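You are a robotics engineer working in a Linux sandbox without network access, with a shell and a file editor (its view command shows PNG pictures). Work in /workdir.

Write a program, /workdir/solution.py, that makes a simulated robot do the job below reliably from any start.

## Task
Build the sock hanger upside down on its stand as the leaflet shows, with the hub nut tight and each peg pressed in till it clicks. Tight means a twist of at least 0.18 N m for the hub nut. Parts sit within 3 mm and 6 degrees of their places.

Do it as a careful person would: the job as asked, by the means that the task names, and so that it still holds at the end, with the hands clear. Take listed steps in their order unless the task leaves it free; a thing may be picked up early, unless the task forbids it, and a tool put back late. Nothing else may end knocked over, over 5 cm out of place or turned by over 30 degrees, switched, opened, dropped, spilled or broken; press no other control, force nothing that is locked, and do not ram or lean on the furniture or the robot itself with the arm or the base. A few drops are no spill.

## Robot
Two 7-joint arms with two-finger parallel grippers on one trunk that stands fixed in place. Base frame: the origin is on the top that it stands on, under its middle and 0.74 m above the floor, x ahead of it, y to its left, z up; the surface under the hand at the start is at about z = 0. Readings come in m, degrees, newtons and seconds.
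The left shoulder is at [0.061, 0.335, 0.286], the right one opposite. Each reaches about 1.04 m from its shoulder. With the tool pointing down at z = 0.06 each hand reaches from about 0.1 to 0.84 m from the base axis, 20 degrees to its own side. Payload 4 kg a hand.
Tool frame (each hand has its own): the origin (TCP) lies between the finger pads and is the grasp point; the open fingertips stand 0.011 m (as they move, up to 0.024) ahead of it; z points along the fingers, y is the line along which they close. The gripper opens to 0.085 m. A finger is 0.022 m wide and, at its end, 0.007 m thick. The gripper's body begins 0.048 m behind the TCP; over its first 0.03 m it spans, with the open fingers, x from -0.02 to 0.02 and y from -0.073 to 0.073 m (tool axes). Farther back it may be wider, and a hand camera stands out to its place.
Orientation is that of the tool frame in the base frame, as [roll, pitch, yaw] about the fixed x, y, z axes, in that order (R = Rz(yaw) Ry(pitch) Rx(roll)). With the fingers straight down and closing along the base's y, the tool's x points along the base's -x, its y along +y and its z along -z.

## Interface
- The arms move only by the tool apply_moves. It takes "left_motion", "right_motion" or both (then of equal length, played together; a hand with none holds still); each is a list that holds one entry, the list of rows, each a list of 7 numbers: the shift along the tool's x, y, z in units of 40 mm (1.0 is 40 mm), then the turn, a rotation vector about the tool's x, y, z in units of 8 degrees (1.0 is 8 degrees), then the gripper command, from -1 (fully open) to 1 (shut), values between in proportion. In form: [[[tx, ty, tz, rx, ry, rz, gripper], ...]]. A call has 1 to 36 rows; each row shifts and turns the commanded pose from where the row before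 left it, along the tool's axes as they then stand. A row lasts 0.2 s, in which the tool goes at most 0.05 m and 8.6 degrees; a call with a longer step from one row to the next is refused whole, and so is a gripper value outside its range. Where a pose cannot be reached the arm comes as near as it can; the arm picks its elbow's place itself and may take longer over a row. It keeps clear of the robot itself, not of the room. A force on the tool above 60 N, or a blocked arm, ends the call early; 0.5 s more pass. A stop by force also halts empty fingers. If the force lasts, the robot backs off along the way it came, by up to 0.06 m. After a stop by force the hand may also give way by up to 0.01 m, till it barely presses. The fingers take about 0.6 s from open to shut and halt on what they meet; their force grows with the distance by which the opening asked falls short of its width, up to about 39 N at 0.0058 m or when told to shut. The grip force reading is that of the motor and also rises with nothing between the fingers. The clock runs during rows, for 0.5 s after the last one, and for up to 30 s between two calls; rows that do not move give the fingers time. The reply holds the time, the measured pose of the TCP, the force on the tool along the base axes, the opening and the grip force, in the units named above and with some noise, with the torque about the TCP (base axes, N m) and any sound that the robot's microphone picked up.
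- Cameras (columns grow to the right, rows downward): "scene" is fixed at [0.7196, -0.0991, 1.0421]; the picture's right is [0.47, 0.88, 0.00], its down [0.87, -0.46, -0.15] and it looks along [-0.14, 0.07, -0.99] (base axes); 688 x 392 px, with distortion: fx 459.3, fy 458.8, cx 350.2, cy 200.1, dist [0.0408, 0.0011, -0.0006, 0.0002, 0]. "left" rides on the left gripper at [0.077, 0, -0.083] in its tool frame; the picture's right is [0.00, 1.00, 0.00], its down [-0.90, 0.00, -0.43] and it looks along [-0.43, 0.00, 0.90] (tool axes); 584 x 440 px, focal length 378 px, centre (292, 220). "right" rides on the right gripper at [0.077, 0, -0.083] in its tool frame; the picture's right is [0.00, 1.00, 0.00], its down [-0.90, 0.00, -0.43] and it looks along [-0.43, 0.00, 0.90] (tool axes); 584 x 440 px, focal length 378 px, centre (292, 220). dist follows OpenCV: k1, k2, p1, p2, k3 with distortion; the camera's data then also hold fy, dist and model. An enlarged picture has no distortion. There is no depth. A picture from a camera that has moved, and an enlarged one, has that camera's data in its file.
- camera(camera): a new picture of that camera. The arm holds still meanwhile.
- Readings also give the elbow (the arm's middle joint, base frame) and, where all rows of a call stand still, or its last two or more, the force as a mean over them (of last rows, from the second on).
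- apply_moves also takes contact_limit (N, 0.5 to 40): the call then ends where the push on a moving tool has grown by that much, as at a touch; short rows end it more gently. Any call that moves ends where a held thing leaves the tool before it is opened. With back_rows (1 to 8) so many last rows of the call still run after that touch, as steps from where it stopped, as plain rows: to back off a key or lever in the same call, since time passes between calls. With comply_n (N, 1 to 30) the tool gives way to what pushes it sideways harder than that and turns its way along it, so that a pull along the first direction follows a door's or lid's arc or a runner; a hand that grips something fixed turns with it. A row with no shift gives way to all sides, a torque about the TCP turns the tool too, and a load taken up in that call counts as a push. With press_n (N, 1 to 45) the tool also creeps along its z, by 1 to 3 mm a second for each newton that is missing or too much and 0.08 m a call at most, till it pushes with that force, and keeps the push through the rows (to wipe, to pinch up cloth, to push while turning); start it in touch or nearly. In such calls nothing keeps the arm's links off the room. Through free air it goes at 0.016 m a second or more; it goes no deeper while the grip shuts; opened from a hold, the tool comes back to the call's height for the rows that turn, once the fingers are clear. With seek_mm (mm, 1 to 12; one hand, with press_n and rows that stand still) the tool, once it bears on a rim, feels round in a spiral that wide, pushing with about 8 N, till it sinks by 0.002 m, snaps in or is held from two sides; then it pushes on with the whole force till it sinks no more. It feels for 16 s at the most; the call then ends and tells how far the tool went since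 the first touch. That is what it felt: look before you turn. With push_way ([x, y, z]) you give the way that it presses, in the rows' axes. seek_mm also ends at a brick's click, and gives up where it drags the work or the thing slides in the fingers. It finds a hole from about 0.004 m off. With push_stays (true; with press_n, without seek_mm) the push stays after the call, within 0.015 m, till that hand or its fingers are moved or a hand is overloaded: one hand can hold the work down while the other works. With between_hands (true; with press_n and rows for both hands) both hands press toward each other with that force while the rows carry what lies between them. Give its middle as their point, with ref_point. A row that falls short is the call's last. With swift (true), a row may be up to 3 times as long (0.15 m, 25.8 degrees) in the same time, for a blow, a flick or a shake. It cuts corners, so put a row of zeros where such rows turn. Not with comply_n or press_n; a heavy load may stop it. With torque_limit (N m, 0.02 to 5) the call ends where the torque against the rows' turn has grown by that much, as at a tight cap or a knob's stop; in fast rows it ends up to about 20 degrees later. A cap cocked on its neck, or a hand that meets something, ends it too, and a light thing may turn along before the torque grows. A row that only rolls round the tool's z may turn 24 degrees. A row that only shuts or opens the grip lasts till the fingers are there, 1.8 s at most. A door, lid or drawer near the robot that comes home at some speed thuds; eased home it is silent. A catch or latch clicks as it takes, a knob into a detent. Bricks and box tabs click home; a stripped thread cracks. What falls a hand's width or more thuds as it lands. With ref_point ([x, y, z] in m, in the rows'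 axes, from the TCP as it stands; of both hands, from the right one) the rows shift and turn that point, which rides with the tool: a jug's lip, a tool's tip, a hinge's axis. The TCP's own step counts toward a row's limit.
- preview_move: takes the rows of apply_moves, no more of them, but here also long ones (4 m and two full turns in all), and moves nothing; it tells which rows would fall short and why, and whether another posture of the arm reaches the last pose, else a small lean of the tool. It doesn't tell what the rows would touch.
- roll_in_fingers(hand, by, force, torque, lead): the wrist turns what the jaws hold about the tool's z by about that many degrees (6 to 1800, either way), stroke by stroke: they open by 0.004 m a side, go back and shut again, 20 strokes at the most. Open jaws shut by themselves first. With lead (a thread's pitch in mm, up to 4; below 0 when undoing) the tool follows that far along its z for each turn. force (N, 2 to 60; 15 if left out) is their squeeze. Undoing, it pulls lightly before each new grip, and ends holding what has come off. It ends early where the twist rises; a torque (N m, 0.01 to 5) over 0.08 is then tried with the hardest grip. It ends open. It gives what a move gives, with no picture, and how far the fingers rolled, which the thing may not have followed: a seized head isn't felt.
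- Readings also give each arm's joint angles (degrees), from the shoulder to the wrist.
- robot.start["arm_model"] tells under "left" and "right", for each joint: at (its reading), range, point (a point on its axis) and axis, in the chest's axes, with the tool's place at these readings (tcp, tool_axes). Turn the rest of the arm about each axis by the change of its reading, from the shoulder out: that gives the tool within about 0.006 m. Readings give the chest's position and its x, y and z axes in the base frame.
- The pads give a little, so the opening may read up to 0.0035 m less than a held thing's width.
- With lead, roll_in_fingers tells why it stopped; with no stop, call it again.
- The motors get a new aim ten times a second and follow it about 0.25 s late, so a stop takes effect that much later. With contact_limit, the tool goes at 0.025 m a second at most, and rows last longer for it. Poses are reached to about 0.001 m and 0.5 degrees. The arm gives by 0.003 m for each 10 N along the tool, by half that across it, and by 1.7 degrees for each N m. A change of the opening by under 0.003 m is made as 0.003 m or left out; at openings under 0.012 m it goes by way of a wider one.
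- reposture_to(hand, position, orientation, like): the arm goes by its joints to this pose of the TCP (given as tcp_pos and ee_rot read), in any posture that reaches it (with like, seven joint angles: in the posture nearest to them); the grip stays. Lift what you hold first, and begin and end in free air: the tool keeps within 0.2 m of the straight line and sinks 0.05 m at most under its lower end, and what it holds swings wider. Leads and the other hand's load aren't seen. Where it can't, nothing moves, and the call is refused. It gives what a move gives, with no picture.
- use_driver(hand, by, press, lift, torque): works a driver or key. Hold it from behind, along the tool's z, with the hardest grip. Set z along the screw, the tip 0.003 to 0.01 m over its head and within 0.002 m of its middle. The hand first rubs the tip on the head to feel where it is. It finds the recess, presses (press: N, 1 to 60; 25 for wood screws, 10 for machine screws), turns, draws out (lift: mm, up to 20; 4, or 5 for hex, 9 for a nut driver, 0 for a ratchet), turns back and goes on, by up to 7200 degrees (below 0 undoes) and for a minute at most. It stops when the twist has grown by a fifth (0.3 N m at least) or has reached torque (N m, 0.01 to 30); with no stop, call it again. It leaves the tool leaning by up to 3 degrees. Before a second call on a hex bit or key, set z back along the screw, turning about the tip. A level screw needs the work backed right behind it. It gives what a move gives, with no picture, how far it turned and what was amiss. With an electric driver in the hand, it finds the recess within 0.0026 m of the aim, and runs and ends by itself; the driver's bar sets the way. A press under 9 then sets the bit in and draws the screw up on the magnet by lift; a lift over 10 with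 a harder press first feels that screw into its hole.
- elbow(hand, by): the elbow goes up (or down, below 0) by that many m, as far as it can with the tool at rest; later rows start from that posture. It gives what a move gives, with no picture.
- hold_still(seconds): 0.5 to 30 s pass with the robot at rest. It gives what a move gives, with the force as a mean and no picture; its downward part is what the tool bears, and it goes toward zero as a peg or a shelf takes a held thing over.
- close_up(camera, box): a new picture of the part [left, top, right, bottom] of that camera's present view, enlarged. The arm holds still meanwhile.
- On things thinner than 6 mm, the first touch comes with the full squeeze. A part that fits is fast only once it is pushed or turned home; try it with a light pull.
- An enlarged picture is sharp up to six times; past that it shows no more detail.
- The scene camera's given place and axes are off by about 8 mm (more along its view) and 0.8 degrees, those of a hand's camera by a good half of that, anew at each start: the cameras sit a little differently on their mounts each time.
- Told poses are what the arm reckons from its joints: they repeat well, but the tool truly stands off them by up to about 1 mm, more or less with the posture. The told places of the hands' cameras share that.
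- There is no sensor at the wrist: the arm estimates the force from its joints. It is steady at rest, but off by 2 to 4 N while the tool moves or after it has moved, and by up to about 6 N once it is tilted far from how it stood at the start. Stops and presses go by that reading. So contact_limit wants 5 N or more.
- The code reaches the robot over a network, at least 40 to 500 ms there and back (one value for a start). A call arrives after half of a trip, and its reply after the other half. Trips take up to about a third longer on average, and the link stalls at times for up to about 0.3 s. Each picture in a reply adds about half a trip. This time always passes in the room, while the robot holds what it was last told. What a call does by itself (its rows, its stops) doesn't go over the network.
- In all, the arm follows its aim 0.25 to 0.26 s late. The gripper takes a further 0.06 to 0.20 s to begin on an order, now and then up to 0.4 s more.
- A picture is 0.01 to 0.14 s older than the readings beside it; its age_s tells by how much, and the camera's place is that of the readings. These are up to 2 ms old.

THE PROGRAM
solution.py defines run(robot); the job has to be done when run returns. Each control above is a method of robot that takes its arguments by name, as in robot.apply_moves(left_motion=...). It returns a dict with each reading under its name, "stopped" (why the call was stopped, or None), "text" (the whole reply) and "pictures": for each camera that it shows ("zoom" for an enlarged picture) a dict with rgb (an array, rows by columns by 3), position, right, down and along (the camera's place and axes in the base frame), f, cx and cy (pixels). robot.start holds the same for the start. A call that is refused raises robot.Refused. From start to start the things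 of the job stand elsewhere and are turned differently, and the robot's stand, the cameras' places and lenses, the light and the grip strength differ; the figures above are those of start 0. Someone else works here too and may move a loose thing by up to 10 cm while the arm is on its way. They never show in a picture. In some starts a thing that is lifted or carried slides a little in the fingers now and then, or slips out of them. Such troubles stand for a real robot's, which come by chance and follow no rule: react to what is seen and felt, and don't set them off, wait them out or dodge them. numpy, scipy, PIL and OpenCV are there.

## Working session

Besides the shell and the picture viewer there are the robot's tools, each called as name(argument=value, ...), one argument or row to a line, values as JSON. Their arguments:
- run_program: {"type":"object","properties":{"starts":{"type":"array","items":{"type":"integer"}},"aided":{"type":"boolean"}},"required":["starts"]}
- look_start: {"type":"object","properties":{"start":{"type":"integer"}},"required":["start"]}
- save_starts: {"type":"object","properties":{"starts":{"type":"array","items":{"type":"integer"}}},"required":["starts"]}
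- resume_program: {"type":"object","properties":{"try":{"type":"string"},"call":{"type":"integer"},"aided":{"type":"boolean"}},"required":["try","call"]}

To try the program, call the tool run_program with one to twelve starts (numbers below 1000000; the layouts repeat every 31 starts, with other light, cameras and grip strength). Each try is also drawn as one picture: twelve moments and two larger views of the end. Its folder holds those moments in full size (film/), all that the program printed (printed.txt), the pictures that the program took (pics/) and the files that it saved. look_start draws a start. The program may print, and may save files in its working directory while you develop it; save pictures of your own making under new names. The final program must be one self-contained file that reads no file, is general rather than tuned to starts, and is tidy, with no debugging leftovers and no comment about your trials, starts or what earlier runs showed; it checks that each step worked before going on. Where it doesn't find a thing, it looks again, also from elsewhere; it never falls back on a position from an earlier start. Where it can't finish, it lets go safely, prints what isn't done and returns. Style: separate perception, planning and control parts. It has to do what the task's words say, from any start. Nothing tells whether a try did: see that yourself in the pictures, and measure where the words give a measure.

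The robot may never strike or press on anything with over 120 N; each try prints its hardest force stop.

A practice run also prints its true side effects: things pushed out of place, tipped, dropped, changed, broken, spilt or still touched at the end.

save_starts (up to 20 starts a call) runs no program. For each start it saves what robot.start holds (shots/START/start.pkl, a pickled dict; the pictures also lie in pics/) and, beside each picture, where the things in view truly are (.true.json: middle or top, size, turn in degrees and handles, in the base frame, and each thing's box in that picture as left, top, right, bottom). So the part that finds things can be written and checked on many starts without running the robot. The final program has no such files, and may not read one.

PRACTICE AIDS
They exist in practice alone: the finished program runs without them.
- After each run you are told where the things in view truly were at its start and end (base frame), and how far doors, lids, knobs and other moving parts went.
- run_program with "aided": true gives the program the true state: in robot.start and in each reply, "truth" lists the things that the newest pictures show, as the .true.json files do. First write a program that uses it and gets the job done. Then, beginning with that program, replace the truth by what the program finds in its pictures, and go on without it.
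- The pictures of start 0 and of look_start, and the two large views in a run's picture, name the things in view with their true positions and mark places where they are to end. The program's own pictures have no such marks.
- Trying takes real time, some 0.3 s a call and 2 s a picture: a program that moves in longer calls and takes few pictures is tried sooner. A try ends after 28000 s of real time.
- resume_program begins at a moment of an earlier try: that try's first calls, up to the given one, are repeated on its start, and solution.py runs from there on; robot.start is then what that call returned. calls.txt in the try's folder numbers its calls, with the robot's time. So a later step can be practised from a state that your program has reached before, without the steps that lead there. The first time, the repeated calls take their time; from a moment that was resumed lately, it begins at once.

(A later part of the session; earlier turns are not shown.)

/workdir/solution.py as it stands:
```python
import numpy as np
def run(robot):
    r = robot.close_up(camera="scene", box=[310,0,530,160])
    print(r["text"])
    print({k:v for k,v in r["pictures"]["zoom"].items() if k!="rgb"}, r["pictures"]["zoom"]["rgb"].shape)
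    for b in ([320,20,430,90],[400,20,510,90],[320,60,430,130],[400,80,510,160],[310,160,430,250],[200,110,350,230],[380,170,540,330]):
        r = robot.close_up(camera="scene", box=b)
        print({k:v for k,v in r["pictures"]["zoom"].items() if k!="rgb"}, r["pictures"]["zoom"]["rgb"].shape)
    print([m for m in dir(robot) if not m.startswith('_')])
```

```bash
mkdir -p /workdir/dev; cd /workdir; cat > dev/lib0.py <<'EOF'
import numpy as np, cv2, pickle, json
from scipy.spatial.transform import Rotation as Rot
np.set_printoptions(precision=4, suppress=True)
def unit(v):
    v=np.asarray(v,float); return v/np.linalg.norm(v)
def frame(z,x):
    z=unit(z); x=unit(np.asarray(x,float)-z*np.dot(x,z)); return np.column_stack([x,np.cross(z,x),z])
def down(yaw):
    a=np.radians(yaw); return frame([0,0,-1],[np.cos(a),np.sin(a),0])
CAM_P=np.array([.077,0,-.083]); CAM_R=np.column_stack([[0,1,0],[-.9027,0,-.4302],[-.4302,0,.9027]])
class Hand:
    def __init__(s,robot,name):
        s.robot=robot; s.name=name; s.grip=-1.; s.upd(robot.start)
    def upd(s,r):
        s.r=r; s.p=np.array(r[s.name+'_tcp_pos']); s.R=Rot.from_euler('xyz',r[s.name+'_ee_rot'],degrees=True).as_matrix()
        s.f=np.array(r[s.name+'_ft_force']); s.gap=r[s.name+'_finger_gap']; s.q=r[s.name+'_joint angles']; return r
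    def rows(s,p,R,step=.04,turn=8.):
        dp=np.asarray(p)-s.p; rv=Rot.from_matrix(s.R.T@R).as_rotvec()
        n=int(max(1,np.ceil(np.linalg.norm(dp)/step),np.ceil(np.degrees(np.linalg.norm(rv))/turn)))
        out=[]
        for i in range(n):
            Ri=s.R@Rot.from_rotvec(rv*i/n).as_matrix()
            out.append([*map(float,Ri.T@dp/n/.04),*map(float,np.degrees(rv)/n/8),float(s.grip)])
        return out
    def raw(s,rows,**k):
        return s.upd(s.robot.apply_moves(**{s.name+'_motion':[rows]},**k))
    def go(s,p,R=None,step=.04,turn=8.,still=0,**k):
        R=s.R if R is None else R
        rows=s.rows(p,R,step,turn)+[[0]*6+[float(s.grip)]]*still
        while rows:
            r=s.raw(rows[:36],**k); rows=rows[36:]
            if r['stopped']: print('STOP',r['stopped']); break
        print(s.name,'t',r['t'],'go',np.asarray(p),'err mm',(s.p-p)*1000,'deg %.2f'%np.degrees(Rot.from_matrix(s.R.T@R).magnitude()),'f',s.f,'gap',s.gap,'q',s.q)
        return r
    def jaw(s,w):
        s.grip=float(np.clip(1-2*w/.085,-1,1)); r=s.raw([[0]*6+[s.grip]]); print(s.name,'jaw',w,s.gap,r[s.name+'_finger_force'],s.f); return r
    def look_pose(s,target,dist,elev,az):
        """camera at dist from target, elevation elev, looking horizontally towards az"""
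        e=np.radians(elev); a=np.radians(az); h=np.array([np.cos(a),np.sin(a),0])
        al=h*np.cos(e)-np.array([0,0,1])*np.sin(e); dn=h*np.sin(e)+np.array([0,0,1])*np.cos(e)
        Rc=np.column_stack([np.cross(dn,al),dn,al]); R=Rc@CAM_R.T
        return np.asarray(target)-al*dist-R@CAM_P, R
    def pic(s):
        return s.robot.camera(camera=s.name)['pictures'][s.name]
    def zoom(s,P,size):
        c=s.p+s.R@CAM_P; v=(s.R@CAM_R).T@(np.asarray(P)-c); u=np.array([292,220])+377.7*v[:2]/v[2]; h=377.7*size/2/v[2]
        b=[int(max(0,u[0]-h*584/440)),int(max(0,u[1]-h)),int(min(584,u[0]+h*584/440)),int(min(440,u[1]+h))]
        return s.robot.close_up(camera=s.name,box=b)['pictures']['zoom']
EOF
cat dev/lib0.py > solution.py; cat >> solution.py <<'EOF'
def run(robot):
    L=Hand(robot,'left'); Rr=Hand(robot,'right')
    r=Rr.go([.40,-.40,.36]); print(r['text']); print(r.keys(), r['pictures'].keys())
    L.go([.42,.40,.36])
    for b in ([190,0,300,80],[270,0,380,80],[150,0,400,140]):
        robot.close_up(camera='scene',box=b)
    hub=np.array([.505,-.11,.085])
    # arm from above
    for tgt,dist,el,az,size in [([.545,-.253,.024],.22,90,0,.13),(hub,.2,90,0,.09),(hub,.2,60,0,.09),(hub,.2,35,45,.09),(hub,.22,20,90,.09),([.658,-.16,.023],.2,90,0,.07),([.658,-.16,.023],.24,40,20,.07)]:
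        p,R=Rr.look_pose(tgt,dist,el,az)
        Rr.go(p,R); Rr.zoom(tgt,size)
    Rr.go([.40,-.40,.36],down(180))
    for tgt,dist,el,az,size in [([.555,.194,.019],.2,90,0,.07),([.555,.194,.019],.22,50,-45,.06),([.519,.234,.019],.2,90,0,.07),([.519,.234,.019],.2,40,-90,.06),([.519,.234,.019],.22,45,0,.05),([.52,.1,.03],.3,50,-60,.2)]:
        p,R=L.look_pose(tgt,dist,el,az)
        L.go(p,R); L.zoom(tgt,size)
EOF
python3 - <<'EOF'
import sys; sys.path.insert(0,'dev')
from lib0 import *
h=Hand.__new__(Hand)
for a in [([.505,-.11,.085],.2,90,0),([.505,-.11,.085],.2,60,0),([.505,-.11,.085],.2,35,45),([.505,-.11,.085],.22,20,90)]:
    print(h.look_pose(*a))
EOF
```

```text
(array([ 0.5388, -0.11  ,  0.177 ]), array([[-0.9027,  0.    , -0.4302],
       [ 0.    ,  1.    ,  0.    ],
       [ 0.4302,  0.    , -0.9027]]))
(array([ 0.4883, -0.11  ,  0.1815]), array([[-0.9969,  0.    ,  0.0788],
       [ 0.    ,  1.    ,  0.    ],
       [-0.0788,  0.    , -0.9969]]))
(array([ 0.4654, -0.1496,  0.1654]), array([[-0.6153, -0.7071,  0.3484],
       [-0.6153,  0.7071,  0.3484],
       [-0.4927, -0.    , -0.8702]]))
(array([ 0.505 , -0.2036,  0.1551]), array([[-0.    , -1.    ,  0.    ],
       [-0.713 ,  0.    ,  0.7011],
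       [-0.7011,  0.    , -0.713 ]]))
```

run_program(
  starts=[0],
)

```text
start 0: the program ran to its end; ended at 38 s after 32 calls; force stops 0; side effects: none; picture: runs/004_start0/film.png
truly, at the start (base frame, m): hanger arm middle [0.545, -0.253, 0.018], turned 148.0 degrees; hanger arm middle [0.696, -0.295, 0.006], turned 90.0 degrees; hanger arm middle [0.518, -0.334, 0.018], turned 3.0 degrees; hanger arm middle [0.393, -0.223, 0.018], turned 177.0 degrees; swivel peg middle [0.36, 0.069, 0.019], turned -81.0 degrees; swivel peg middle [0.66, -0.051, 0.019], turned 19.0 degrees; swivel peg middle [0.645, 0.133, 0.019], turned -51.0 degrees; swivel peg middle [0.432, -0.066, 0.019], turned 123.0 degrees; swivel peg middle [0.529, -0.036, 0.019], turned 40.0 degrees; swivel peg middle [0.519, 0.234, 0.019], turned 173.0 degrees; swivel peg middle [0.555, 0.194, 0.019], turned -135.0 degrees; swivel peg middle [0.371, 0.168, 0.019], turned 178.0 degrees; hub nut middle [0.658, -0.16, 0.023], turned -112.0 degrees; hanger hub middle [0.505, -0.11, 0.055], turned 135.0 degrees; hanger work board middle [0.505, -0.11, 0.038], turned 90.0 degrees; sock hanger leaflet middle [0.176, -0.018, 0.133], turned 91.0 degrees
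truly, at the end (base frame, m): hanger arm middle [0.545, -0.253, 0.018], turned 148.0 degrees; hanger arm middle [0.696, -0.295, 0.006], turned 90.0 degrees; hanger arm middle [0.518, -0.334, 0.018], turned 3.0 degrees; hanger arm middle [0.393, -0.223, 0.018], turned 177.0 degrees; swivel peg middle [0.36, 0.069, 0.019], turned -81.0 degrees; swivel peg middle [0.66, -0.051, 0.019], turned 19.0 degrees; swivel peg middle [0.645, 0.133, 0.019], turned -51.0 degrees; swivel peg middle [0.432, -0.066, 0.019], turned 123.0 degrees; swivel peg middle [0.529, -0.036, 0.019], turned 40.0 degrees; swivel peg middle [0.519, 0.234, 0.019], turned 173.0 degrees; swivel peg middle [0.555, 0.194, 0.019], turned -135.0 degrees; swivel peg middle [0.371, 0.168, 0.019], turned 178.0 degrees; hub nut middle [0.658, -0.16, 0.023], turned -112.0 degrees; hanger hub middle [0.505, -0.11, 0.055], turned 135.0 degrees; hanger work board middle [0.505, -0.11, 0.038], turned 90.0 degrees; sock hanger leaflet middle [0.176, -0.018, 0.133], turned 91.0 degrees
, 'right_elbow', "right joints allow a turn about the tool's z of", 'chest position', 'chest axes', 'pictures']) dict_keys([])
left t 4.3 go [0.42 0.4  0.36] err mm [-0.1  1.1  0. ] deg 0.14 f [ 0.9 -1.6  1. ] gap 0.085 q [-60.6, 16.3, -64.9, 87.3, 14.7, 85.7, 175.6]
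right t 7.1 go [ 0.5788 -0.253   0.136 ] err mm [ 0.4987  0.1    -0.6505] deg 0.22 f [ 0.8  1.1 -0.3] gap 0.085 q [164.8, -71.9, 109.0, 50.7, 50.3, 109.2, 145.9]
right t 9.6 go [ 0.5388 -0.11    0.177 ] err mm [  2.9987 -11.5     -2.1505] deg 0.71 f [0.  0.2 0.5] gap 0.085 q [175.3, -77.0, 85.7, 51.4, 61.4, 116.8, 124.8]
right t 11.2 go [ 0.4883 -0.11    0.1815] err mm [ 0.2025  0.1    -0.1321] deg 0.40 f [-0.4  0.3  0.9] gap 0.085 q [164.0, -61.3, 88.3, 96.4, 65.8, 87.7, 99.1]
right t 13.3 go [ 0.4654 -0.1496  0.1654] err mm [-0.5488 -0.0488  0.371 ] deg 0.58 f [-0.8  0.7 -0.1] gap 0.085 q [140.8, -71.3, 73.6, 128.7, 87.8, 70.6, 129.3]
right t 15.2 go [ 0.505  -0.2036  0.1551] err mm [-15.2     21.8383   4.2478] deg 19.19 f [ 1.7 -0.5 -1.3] gap 0.085 q [147.9, -111.1, 37.0, 117.8, 88.9, 107.4, 175.8]
right t 18.0 go [ 0.6918 -0.16    0.115 ] err mm [-41.7013  -4.1      8.3495] deg 18.04 f [ 0.1  0.  -0.1] gap 0.085 q [175.3, -78.4, 93.5, 37.4, 68.8, 107.9, 158.4]
right t 20.1 go [ 0.5834 -0.1871  0.1337] err mm [ 0.2673 -1.2597 -0.1094] deg 0.18 f [-0.5 -0.3  0.3] gap 0.085 q [146.3, -69.3, 88.2, 110.8, 91.4, 71.4, 119.1]
right t 22.9 go [ 0.4  -0.4   0.36] err mm [-0.4 -0.9  0.3] deg 0.25 f [ 0.2 -0.2  0. ] gap 0.085 q [110.9, -45.4, 65.7, 93.1, 41.9, 104.7, 139.2]
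left t 25.4 go [0.5888 0.194  0.111 ] err mm [-0.2013 -0.6    -1.0505] deg 0.33 f [-0.3  1.5  0. ] gap 0.085 q [-0.7, 68.9, -44.1, 42.0, 29.4, 102.5, 152.1]
left t 27.7 go [0.5224 0.2266 0.1265] err mm [-0.4256 -0.0744 -0.2861] deg 0.56 f [ 3.3  0.2 -0.6] gap 0.085 q [-34.8, 48.7, -68.7, 108.5, 56.6, 47.7, 166.9]
left t 30.0 go [0.5528 0.234  0.111 ] err mm [-0.2013  0.3    -0.3505] deg 0.28 f [-0.9  0.6 -0.2] gap 0.085 q [-9.6, 65.0, -50.1, 57.6, 32.7, 96.7, 148.4]
left t 32.9 go [0.519  0.2827 0.104 ] err mm [ 11.9    -16.5111   2.7021] deg 34.22 f [1.9 1.  0.7] gap 0.085 q [-28.8, 99.9, -126.0, 93.2, 89.2, 117.1, 175.4]
left t 35.3 go [0.4637 0.234  0.1221] err mm [-0.4402  0.1    -0.3621] deg 0.38 f [3.3 1.9 1.9] gap 0.085 q [-31.5, 68.4, -96.9, 125.6, 87.9, 84.9, 83.9]
left t 37.6 go [0.4713 0.1844 0.1988] err mm [ 0.2451 -0.1289  0.7303] deg 0.41 f [ 2.1  1.5 -0.8] gap 0.085 q [-31.7, 73.2, -111.9, 107.3, 71.9, 91.0, 159.1]
```

```bash
cd /workdir; head -30 runs/004_start0/printed.txt | cut -c1-600; cat > dev/mont.py <<'EOF'
import cv2, glob, sys, numpy as np
def mont(fs,out,cols=2,scale=1.0,label=True):
    ims=[cv2.imread(f) if isinstance(f,str) else f for f in fs]
    ims=[cv2.resize(i,None,fx=scale,fy=scale,interpolation=cv2.INTER_AREA if scale<1 else cv2.INTER_CUBIC) if scale!=1 else i for i in ims]
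    H=max(i.shape[0] for i in ims); W=max(i.shape[1] for i in ims)
    rows=(len(ims)+cols-1)//cols
    m=np.zeros((rows*H,cols*W,3),np.uint8)
    for k,i in enumerate(ims):
        y,x=(k//cols)*H,(k%cols)*W
        m[y:y+i.shape[0],x:x+i.shape[1]]=i
        if label and isinstance(fs[k],str): cv2.putText(m,fs[k].split('/')[-1][:-4],(x+4,y+14),0,.45,(255,0,255),1)
    cv2.imwrite(out,m)
if __name__=='__main__':
    mont(sys.argv[4:],sys.argv[1],int(sys.argv[2]),float(sys.argv[3]))
EOF
ls runs/004_start0/pics/*.png; F=(runs/004_start0/pics/*zoom.png); python3 dev/mont.py pics/a.png 2 1 ${F[@]:0:3}; python3 dev/mont.py pics/b.png 3 1 ${F[@]:3:7};  python3 dev/mont.py pics/c.png 3 1 ${F[@]:10:6}
```

```text
right t 1.5 go [ 0.4  -0.4   0.36] err mm [-0.3  0.1  0.1] deg 0.14 f [-0.4  0.5  0.7] gap 0.085 q [107.5, -40.2, 70.2, 93.3, 38.0, 99.9, 145.1]
t: 1.5
left_tcp_pos: [0.4489, 0.0992, 0.3061]
left_ee_rot: [180.0, 0.0, 180.0]
left_ft_force: [0.0, 0.2, -0.2]
left_wrist_torque: [-0.02, -0.02, 0.02]
left_finger_gap: 0.085
left_finger_force: 0.1
left_joint angles: [12.2, 22.5, -27.5, 81.2, 10.4, 78.8, 140.1]
left_elbow: [0.216, 0.3018, 0.6757]
right_tcp_pos: [0.3997, -0.3999, 0.3601]
right_ee_rot: [179.8, 0.0, 180.0]
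right_ft_force: [-0.4, 0.5, 0.7]
right_wrist_torque: [-0.15, 0.01, 0.2]
right_finger_gap: 0.085
right_finger_force: 0.1
right_joint angles: [107.5, -40.2, 70.2, 93.3, 38.0, 99.9, 145.1]
right_elbow: [0.1491, -0.5822, 0.611]
right joints allow a turn about the tool's z of: [360.0, -50.0]
chest position: [-0.0002, 0.0, 0.2858]
chest axes: [[1.0, -0.0001, 0.0], [0.0001, 1.0, 0.0], [0.0, 0.0, 1.0]]
dict_keys(['stopped', 'text', 't', 'left_tcp_pos', 'left_ee_rot', 'left_ft_force', 'left_wrist_torque', 'left_finger_gap', 'left_finger_force', 'left_joint angles', 'left_elbow', 'right_tcp_pos', 'right_ee_rot', 'right_ft_force', 'right_wrist_torque', 'right_finger_gap', 'right_finger_force', 'right_joint angles', 'right_elbow', "right joints allow a turn about the tool's z of", 'chest position', 'chest axes', 'pictures']) dict_keys([])
left t 4.3 go [0.42 0.4  0.36] err mm [-0.1  1.1  0. ] deg 0.14 f [ 0.9 -1.6  1. ] gap 0.085 q [-60.6, 16.3, -64.9, 87.3, 14.7, 85.7, 175.6]
right t 7.1 go [ 0.5788 -0.253   0.136 ] err mm [ 0.4987  0.1    -0.6505] deg 0.22 f [ 0.8  1.1 -0.3] gap 0.085 q [164.8, -71.9, 109.0, 50.7, 50.3, 109.2, 145.9]
right t 9.6 go [ 0.5388 -0.11    0.177 ] err mm [  2.9987 -11.5     -2.1505] deg 0.71 f [0.  0.2 0.5] gap 0.085 q [175.3, -77.0, 85.7, 51.4, 61.4, 116.8, 124.8]
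right t 11.2 go [ 0.4883 -0.11    0.1815] err mm [ 0.2025  0.1    -0.1321] deg 0.40 f [-0.4  0.3  0.9] gap 0.085 q [164.0, -61.3, 88.3, 96.4, 65.8, 87.7, 99.1]
right t 13.3 go [ 0.4654 -0.1496  0.1654] err mm [-0.5488 -0.0488  0.371 ] deg 0.58 f [-0.8  0.7 -0.1] gap 0.085 q [140.8, -71.3, 73.6, 128.7, 87.8, 70.6, 129.3]
right t 15.2 go [ 0.505  -0.2036  0.1551] err mm [-15.2     21.8383   4.2478] deg 19.19 f [ 1.7 -0.5 -1.3] gap 0.085 q [147.9, -111.1, 37.0, 117.8, 88.9, 107.4, 175.8]
right t 18.0 go [ 0.6918 -0.16    0.115 ] err mm [-41.7013  -4.1      8.3495] deg 18.04 f [ 0.1  0.  -0.1] gap 0.085 q [175.3, -78.4, 93.5, 37.4, 68.8, 107.9, 158.4]
right t 20.1 go [ 0.5834 -0.1871  0.1337] err mm [ 0.2673 -1.2597 -0.1094] deg 0.18 f [-0.5 -0.3  0.3] gap 0.085 q [146.3, -69.3, 88.2, 110.8, 91.4, 71.4, 119.1]
runs/004_start0/pics/000_left.png
runs/004_start0/pics/000_right.png
runs/004_start0/pics/000_scene.png
runs/004_start0/pics/003_zoom.png
runs/004_start0/pics/004_zoom.png
runs/004_start0/pics/005_zoom.png
runs/004_start0/pics/008_zoom.png
runs/004_start0/pics/010_zoom.png
runs/004_start0/pics/012_zoom.png
runs/004_start0/pics/015_zoom.png
runs/004_start0/pics/017_zoom.png
runs/004_start0/pics/019_zoom.png
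runs/004_start0/pics/022_zoom.png
runs/004_start0/pics/026_zoom.png
runs/004_start0/pics/028_zoom.png
runs/004_start0/pics/030_zoom.png
runs/004_start0/pics/033_zoom.png
runs/004_start0/pics/035_zoom.png
runs/004_start0/pics/037_zoom.png
```

View /workdir/pics/a.png

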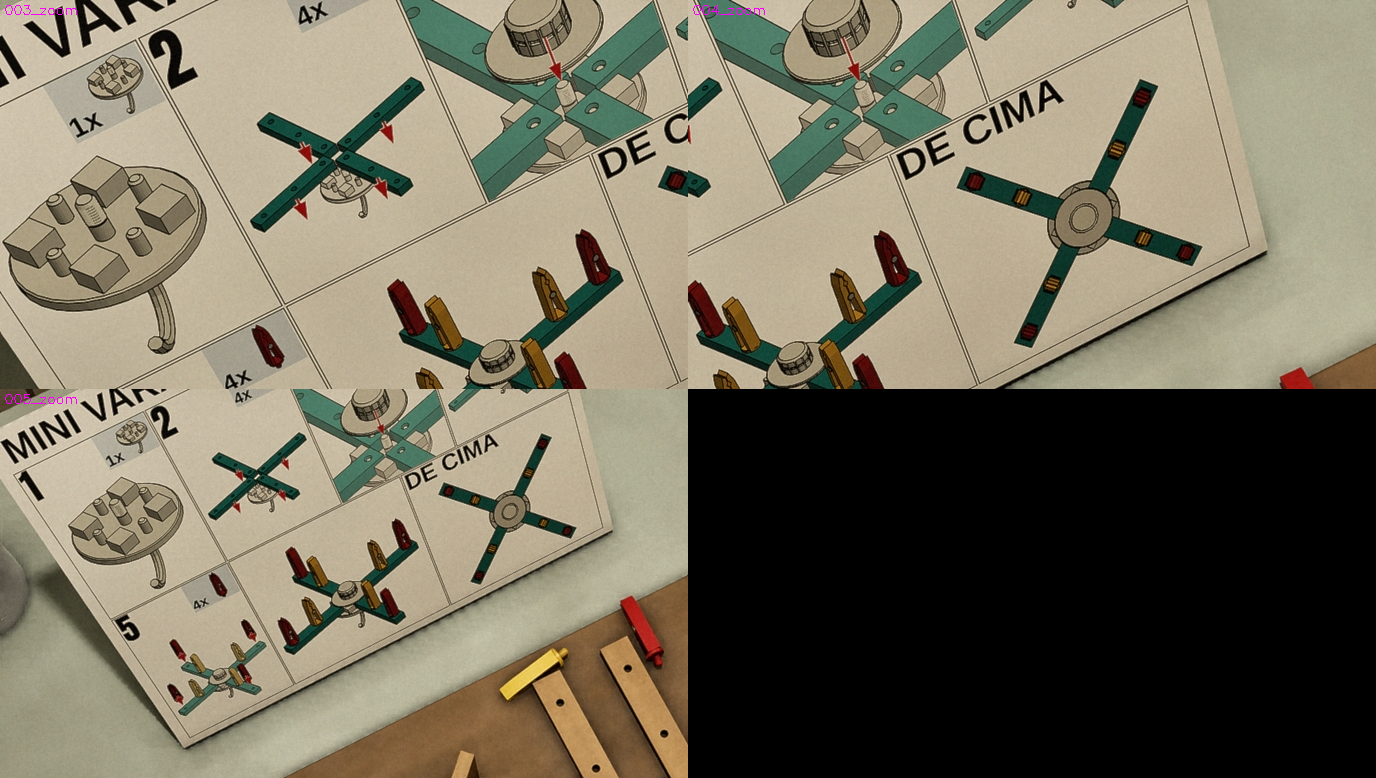

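View /workdir/pics/b.png

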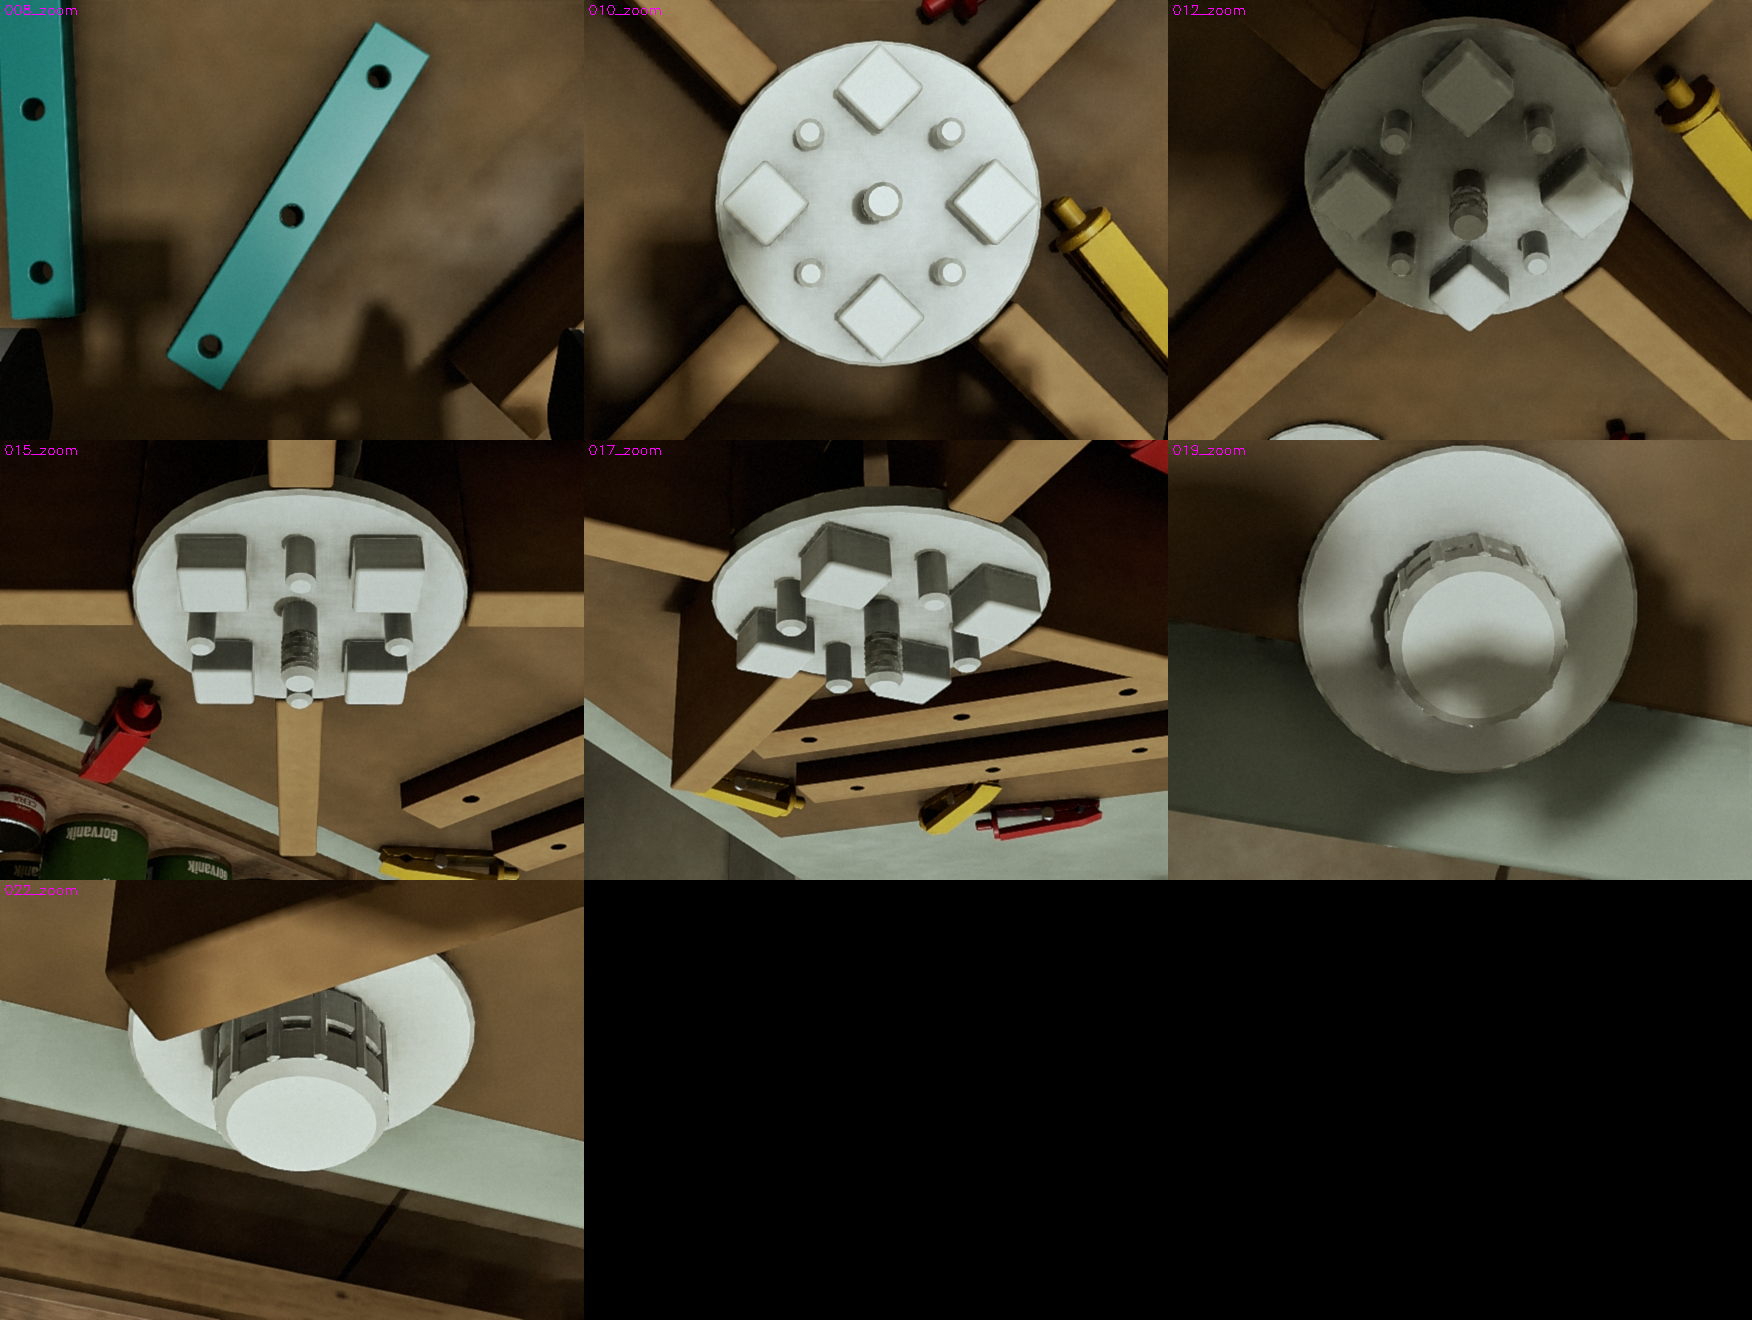

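View /workdir/pics/c.png

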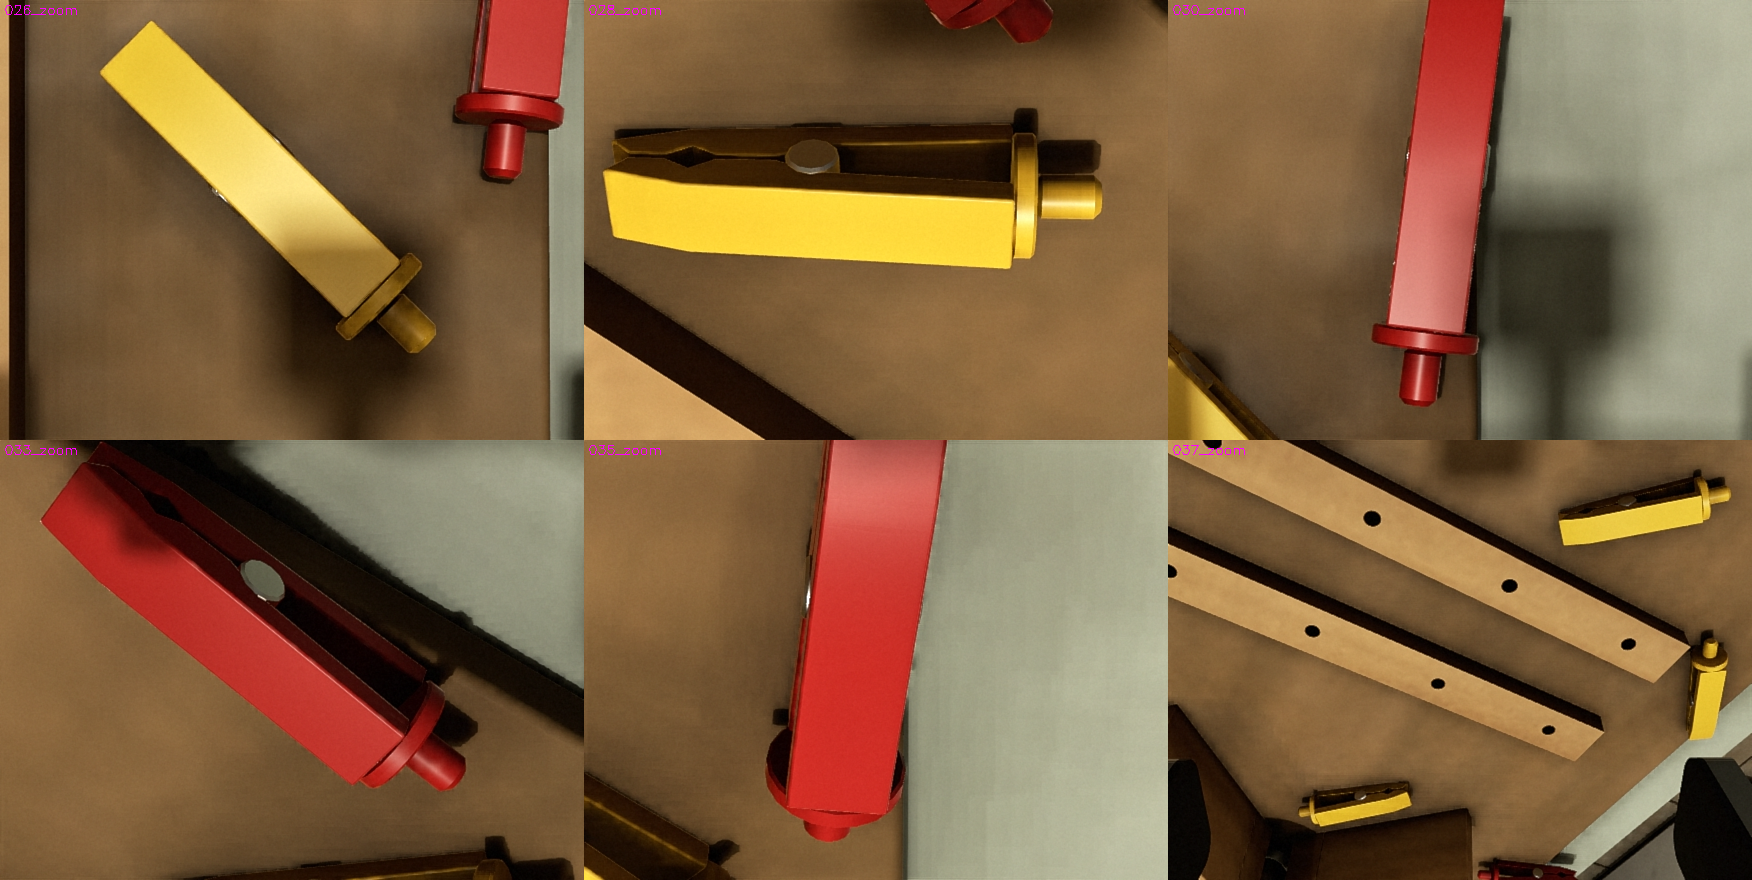

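```bash
cd /workdir; cat runs/004_start0/pics/008_zoom.json; echo; cat >> dev/lib0.py <<'EOF'

class Kin:
    def __init__(s,start,name):
        m=start['arm_model'][name]; C=np.array(start['chest axes']).T; o=np.array(start['chest position'])
        s.at=np.radians(m['at']); s.lim=np.radians(m['range']); s.pt=np.array(m['point'])@C.T+o
        s.ax=np.array([unit(a) for a in m['axis']])@C.T; s.tcp=C@np.array(m['tcp'])+o
        s.R0=Rot.from_matrix(C@np.array(m['tool_axes']).T).as_matrix()
    def fk(s,q):
        R=np.eye(3); t=np.zeros(3); P=[];A=[]
        Rs=Rot.from_rotvec(s.ax*(q-s.at)[:,None]).as_matrix()
        for i in range(7):
            P.append(R@s.pt[i]+t); A.append(R@s.ax[i])
            t=t+R@(s.pt[i]-Rs[i]@s.pt[i]); R=R@Rs[i]
        return R@s.tcp+t,R@s.R0,np.array(P),np.array(A)
    def ik(s,p,R,q0,rest=None,n=60):
        q=np.array(q0,float)
        for it in range(n):
            pp,RR,P,A=s.fk(q)
            e=np.r_[p-pp,.3*Rot.from_matrix(R@RR.T).as_rotvec()]
            J=np.vstack([np.cross(A,pp-P).T,.3*A.T])
            Ji=J.T@np.linalg.inv(J@J.T+1e-4*np.eye(6))
            dq=Ji@e
            if rest is not None and it<n-10: dq+=(np.eye(7)-Ji@J)@((rest-q)*np.array([1,1,1,0,.5,.5,0]))*.3
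            dq*=min(1,.4/max(1e-9,np.abs(dq).max()))
            q=q+dq
            q[6]=(q[6]+np.pi)%(2*np.pi)-np.pi
            q[:6]=np.clip(q[:6],s.lim[:6,0]+.03,s.lim[:6,1]-.03)
        return q,np.linalg.norm(e)
EOF
python3 - <<'EOF'
import sys; sys.path.insert(0,'dev')
from lib0 import *
for i in range(12):
    s=pickle.load(open(f'shots/{i}/start.pkl','rb'))
    print(s['left_joint angles'],s['right_joint angles'])
s=pickle.load(open('shots/0/start.pkl','rb'))
rest=np.radians([0,30,-20,80,0,70,0])
for n,sg in (('left',1),('right',-1)):
    k=Kin(s,n)
    p,R,P,A=k.fk(np.zeros(7)); print(p,R,P,A,sep='\n')
    for yaw in (0,90,180,270):
        q,e=k.ik(np.array([.505,0,.1]),down(yaw),rest,rest); print(yaw,np.degrees(q).round(),e)
    for hp in ([.5,0,.2],[.5,-.1,.2],[.5,.1,.2]):
      z=unit([0,-sg,-1])
      for x in ([0,sg,-1],[0,-sg,1],[1,0,0],[-1,0,0]):
        q,e=k.ik(np.array(hp),frame(z,x),rest,rest); print(hp,x,np.degrees(q).round(),round(e,4),k.fk(q)[2][3])
EOF
```

```text
{"position": [0.5458, -0.2523, 0.2428], "right": [-0.0011, 1.0, -0.0028], "down": [1.0, 0.0011, -0.0016], "along": [-0.0016, -0.0028, -1.0], "f": 741.9, "cx": 293.0, "cy": 222.0, "age_s": 0.014}
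[12.2, 22.5, -27.4, 81.2, 10.4, 78.8, 140.2] [121.3, -30.1, 74.2, 97.1, 28.8, 91.6, 131.5]
[-9.4, 11.4, -36.1, 87.4, 6.8, 83.4, 153.1] [7.7, 6.4, -29.3, 87.7, 3.2, 86.6, 143.0]
[5.8, 8.3, -14.3, 92.7, 2.2, 79.3, 159.7] [12.8, 5.3, -22.5, 87.2, 2.0, 87.9, 144.7]
[17.4, 9.8, -23.0, 88.3, 3.8, 82.6, 139.5] [-27.0, 29.7, -64.7, 80.0, 26.7, 86.5, 143.9]
[-40.8, 29.1, -87.3, 96.2, 29.3, 83.4, 130.2] [20.0, 8.7, -19.4, 80.5, 2.9, 91.4, 141.0]
[-3.8, 8.3, -23.5, 97.5, 3.4, 74.9, 159.6] [2.1, 20.5, -37.2, 81.5, 12.4, 82.1, 140.8]
[15.1, 5.7, -20.7, 86.5, 2.0, 88.1, 144.2] [124.3, -31.9, 74.6, 97.1, 30.5, 91.8, 128.8]
[-4.1, 11.9, -31.2, 86.8, 6.2, 83.1, 152.7] [12.8, 4.4, -21.4, 86.8, 1.6, 89.0, 145.8]
[18.7, 0.8, -11.2, 89.3, 0.2, 89.7, 150.0] [-29.6, 22.1, -71.4, 88.2, 21.0, 84.8, 137.6]
[-1.8, 11.8, -27.9, 90.0, 5.6, 79.6, 153.5] [12.2, 8.0, -26.9, 83.4, 3.6, 89.4, 141.0]
[12.1, 3.5, -21.1, 84.6, 1.3, 92.2, 146.9] [-25.1, 22.5, -67.3, 88.5, 20.9, 82.9, 136.9]
[12.9, 7.7, -25.4, 88.3, 3.3, 84.7, 141.6] [9.7, 7.7, -29.1, 85.4, 3.7, 87.9, 141.3]
[0.0597 0.3288 1.3305]
[[-1.     -0.0002 -0.0002]
 [ 0.0002 -1.      0.0001]
 [-0.0002  0.0001  1.    ]]
[[0.0599 0.33   0.1575]
 [0.0598 0.3354 0.2858]
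 [0.0598 0.3418 0.4962]
 [0.0598 0.3354 0.7066]
 [0.0597 0.329  0.915 ]
 [0.0597 0.3288 1.021 ]
 [0.0598 0.3287 1.1885]]
[[ 0.      0.     -1.    ]
 [ 0.0002  1.      0.    ]
 [-0.0001  0.      1.    ]
 [ 0.0001  1.      0.    ]
 [-0.0001 -0.      1.    ]
 [ 0.0002  1.     -0.    ]
 [-0.0002  0.0001  1.    ]]
0 [ 24.  47. -22.  79.  19.  58. -50.] 1.3840637516187268e-16
90 [  24.   47.  -22.   79.   19.   58. -140.] 2.768165916000954e-16
180 [ 24.  47. -22.  79.  19.  58. 130.] 2.432844162996725e-16
270 [ 24.  47. -22.  79.  19.  58.  40.] 1.3979472439603878e-16
[0.5, 0, 0.2] [0, 1, -1] [ -4.  36. -28. 101. -44.  40. -74.] 0.0 [0.3063 0.3547 0.6259]
[0.5, 0, 0.2] [0, -1, 1] [ -4.  36. -28. 101. -44.  40. 106.] 0.0 [0.3063 0.3548 0.626 ]
[0.5, 0, 0.2] [1, 0, 0] [ -4.  36. -28. 101. -44.  40.  16.] 0.0 [0.3063 0.3547 0.626 ]
[0.5, 0, 0.2] [-1, 0, 0] [  -4.   36.  -28.  101.  -44.   40. -164.] 0.0 [0.3065 0.3551 0.6258]
[0.5, -0.1, 0.2] [0, 1, -1] [  5.  42. -34.  93. -34.  32. -91.] 0.0 [0.3356 0.3134 0.6032]
[0.5, -0.1, 0.2] [0, -1, 1] [  5.  42. -34.  93. -34.  32.  89.] 0.0 [0.3357 0.3137 0.6031]
[0.5, -0.1, 0.2] [1, 0, 0] [  5.  42. -34.  93. -34.  32.  -1.] 0.0 [0.3356 0.3135 0.6032]
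[0.5, -0.1, 0.2] [-1, 0, 0] [  5.  42. -34.  93. -34.  32. 179.] 0.0 [0.3361 0.3142 0.6029]
[0.5, 0.1, 0.2] [0, 1, -1] [-13.  34. -21. 104. -46.  51. -63.] 0.0 [0.2842 0.3869 0.6372]
[0.5, 0.1, 0.2] [0, -1, 1] [-13.  34. -21. 104. -46.  51. 117.] 0.0 [0.2842 0.3869 0.6372]
[0.5, 0.1, 0.2] [1, 0, 0] [-13.  34. -21. 104. -46.  51.  27.] 0.0 [0.2842 0.3868 0.6372]
[0.5, 0.1, 0.2] [-1, 0, 0] [ -13.   34.  -21.  104.  -46.   51. -153.] 0.0 [0.2843 0.387  0.6372]
[ 0.0598 -0.3287  1.3305]
[[-1.     -0.0002  0.0001]
 [ 0.0002 -1.      0.0001]
 [ 0.0001  0.0001  1.    ]]
[[ 0.0597 -0.33    0.1575]
 [ 0.0597 -0.3354  0.2858]
 [ 0.0598 -0.3417  0.4962]
 [ 0.0598 -0.3354  0.7066]
 [ 0.0598 -0.329   0.9151]
 [ 0.0598 -0.3288  1.021 ]
 [ 0.0598 -0.3287  1.1885]]
[[ 0.      0.      1.    ]
 [ 0.0002  1.      0.    ]
 [-0.     -0.     -1.    ]
 [ 0.0002  1.      0.    ]
 [-0.0001 -0.     -1.    ]
 [ 0.0003  1.     -0.    ]
 [-0.0001 -0.0001 -1.    ]]
0 [ 24.  47. -22.  79.  19.  58. -50.] 4.1873797314757133e-16
90 [ 24.  47. -22.  79.  19.  58.  40.] 2.2501456982108324e-16
180 [ 24.  47. -22.  79.  19.  58. 130.] 3.871505103804972e-16
270 [  24.   47.  -22.   79.   19.   58. -140.] 1.6247864995081805e-16
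[0.5, 0, 0.2] [0, -1, -1] [ -4.  36. -28. 101. -44.  40. -74.] 0.0 [ 0.3063 -0.3547  0.626 ]
[0.5, 0, 0.2] [0, 1, 1] [ -4.  36. -28. 101. -44.  40. 106.] 0.0 [ 0.3063 -0.3548  0.626 ]
[0.5, 0, 0.2] [1, 0, 0] [ -4.  36. -28. 101. -44.  40.  16.] 0.0 [ 0.3063 -0.3548  0.626 ]
[0.5, 0, 0.2] [-1, 0, 0] [  -4.   36.  -28.  101.  -44.   40. -164.] 0.0 [ 0.3064 -0.3551  0.6259]
[0.5, -0.1, 0.2] [0, -1, -1] [-13.  34. -21. 104. -46.  51. -63.] 0.0 [ 0.2842 -0.3869  0.6372]
[0.5, -0.1, 0.2] [0, 1, 1] [-13.  34. -21. 104. -46.  51. 117.] 0.0 [ 0.2842 -0.3869  0.6372]
[0.5, -0.1, 0.2] [1, 0, 0] [-13.  34. -21. 104. -46.  51.  27.] 0.0 [ 0.2842 -0.3869  0.6373]
[0.5, -0.1, 0.2] [-1, 0, 0] [ -13.   34.  -21.  104.  -46.   51. -153.] 0.0 [ 0.2842 -0.387   0.6372]
[0.5, 0.1, 0.2] [0, -1, -1] [  5.  42. -34.  93. -34.  32. -91.] 0.0 [ 0.3356 -0.3134  0.6033]
[0.5, 0.1, 0.2] [0, 1, 1] [  5.  42. -34.  93. -34.  32.  89.] 0.0 [ 0.3357 -0.3137  0.6032]
[0.5, 0.1, 0.2] [1, 0, 0] [  5.  42. -34.  93. -34.  32.  -1.] 0.0 [ 0.3356 -0.3135  0.6032]
[0.5, 0.1, 0.2] [-1, 0, 0] [  5.  42. -34.  93. -34.  32. 179.] 0.0 [ 0.336  -0.3141  0.6029]
```

```bash
cd /workdir; cat >> dev/lib0.py <<'EOF'
REST=np.radians([0,30,-20,80,0,70,0])
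LOG=[]
def repost(h,p,R):
    if not hasattr(h,'kin'): h.kin=Kin(h.robot.start,h.name)
    q,e=h.kin.ik(np.array(p,float),R,REST,REST)
    t0=h.r['t']
    try:
        r=h.upd(h.robot.reposture_to(hand=h.name,position=[float(v) for v in p],orientation=[float(v) for v in Rot.from_matrix(R).as_euler('xyz',degrees=True)],like=[float(v) for v in np.degrees(q)]))
    except h.robot.Refused as ex:
        print('REFUSED',h.name,p,np.degrees(q).round(),e,ex); return None
    print(h.name,'repost t',r['t'],'err',((h.p-p)*1000).round(1),'%.2f'%np.degrees(Rot.from_matrix(h.R.T@R).magnitude()),np.degrees(q).round(),h.q,r['stopped'])
    return r
def log(tag,h,pic,**k):
    LOG.append(dict(tag=tag,hand=h.name if h else None,p=h.p.copy() if h else None,R=h.R.copy() if h else None,gap=h.gap if h else None,pic=pic,**k))
    return pic
def dump():
    pickle.dump(LOG,open('log.pkl','wb'))
EOF
cat dev/lib0.py > solution.py; cat >> solution.py <<'EOF'
def run(robot):
    L=Hand(robot,'left'); Rr=Hand(robot,'right')
    truth=robot.start['truth']
    if isinstance(truth,dict): truth=truth.get('things',truth)
    print(str(truth)[:300])
    LOG.append(dict(tag='truth',truth=truth))
    park={'left':[.36,.48,.40],'right':[.36,-.48,.40]}
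    r=repost(Rr,park['right'],down(180)); print(r['text']); repost(L,park['left'],down(180))
    log('scene',None,robot.camera(camera='scene')['pictures']['scene'])
    hub=np.array([t['centre'] for t in truth if t['name']=='hanger hub'][0]); hub[2]=.08
    for h,sg in ((L,1),(Rr,-1)):
        for yaw in (180,270,0,90) if sg>0 else (180,90,0,270):
            repost(h,hub+[0,0,.12],down(yaw)); log('hub',h,h.pic())
        log('hubzoom',h,h.zoom(hub,.1))
        for z,x in (([.35,-sg*.35,-1],[-1,0,0]),([.35,-sg*.35,-1],[1,0,0])):
            R=frame(z,x); repost(h,hub-R[:,2]*.13,R); log('hub',h,h.pic())
        for t in truth:
            if t['name'] not in ('hanger arm','swivel peg','hub nut'): continue
            c=np.array(t['centre'])
            if (c[1]>hub[1]-.02)!=(sg>0): continue
            if repost(h,[c[0],c[1],.15],down(t['yaw'])) is None: continue
            log('partfull',h,h.pic(),truth=t)
            log('part',h,h.zoom(c,.15 if t['name']=='hanger arm' else .1),truth=t)
        repost(h,park[h.name],down(180))
    dump()
EOF
```

```text
(no output)
```

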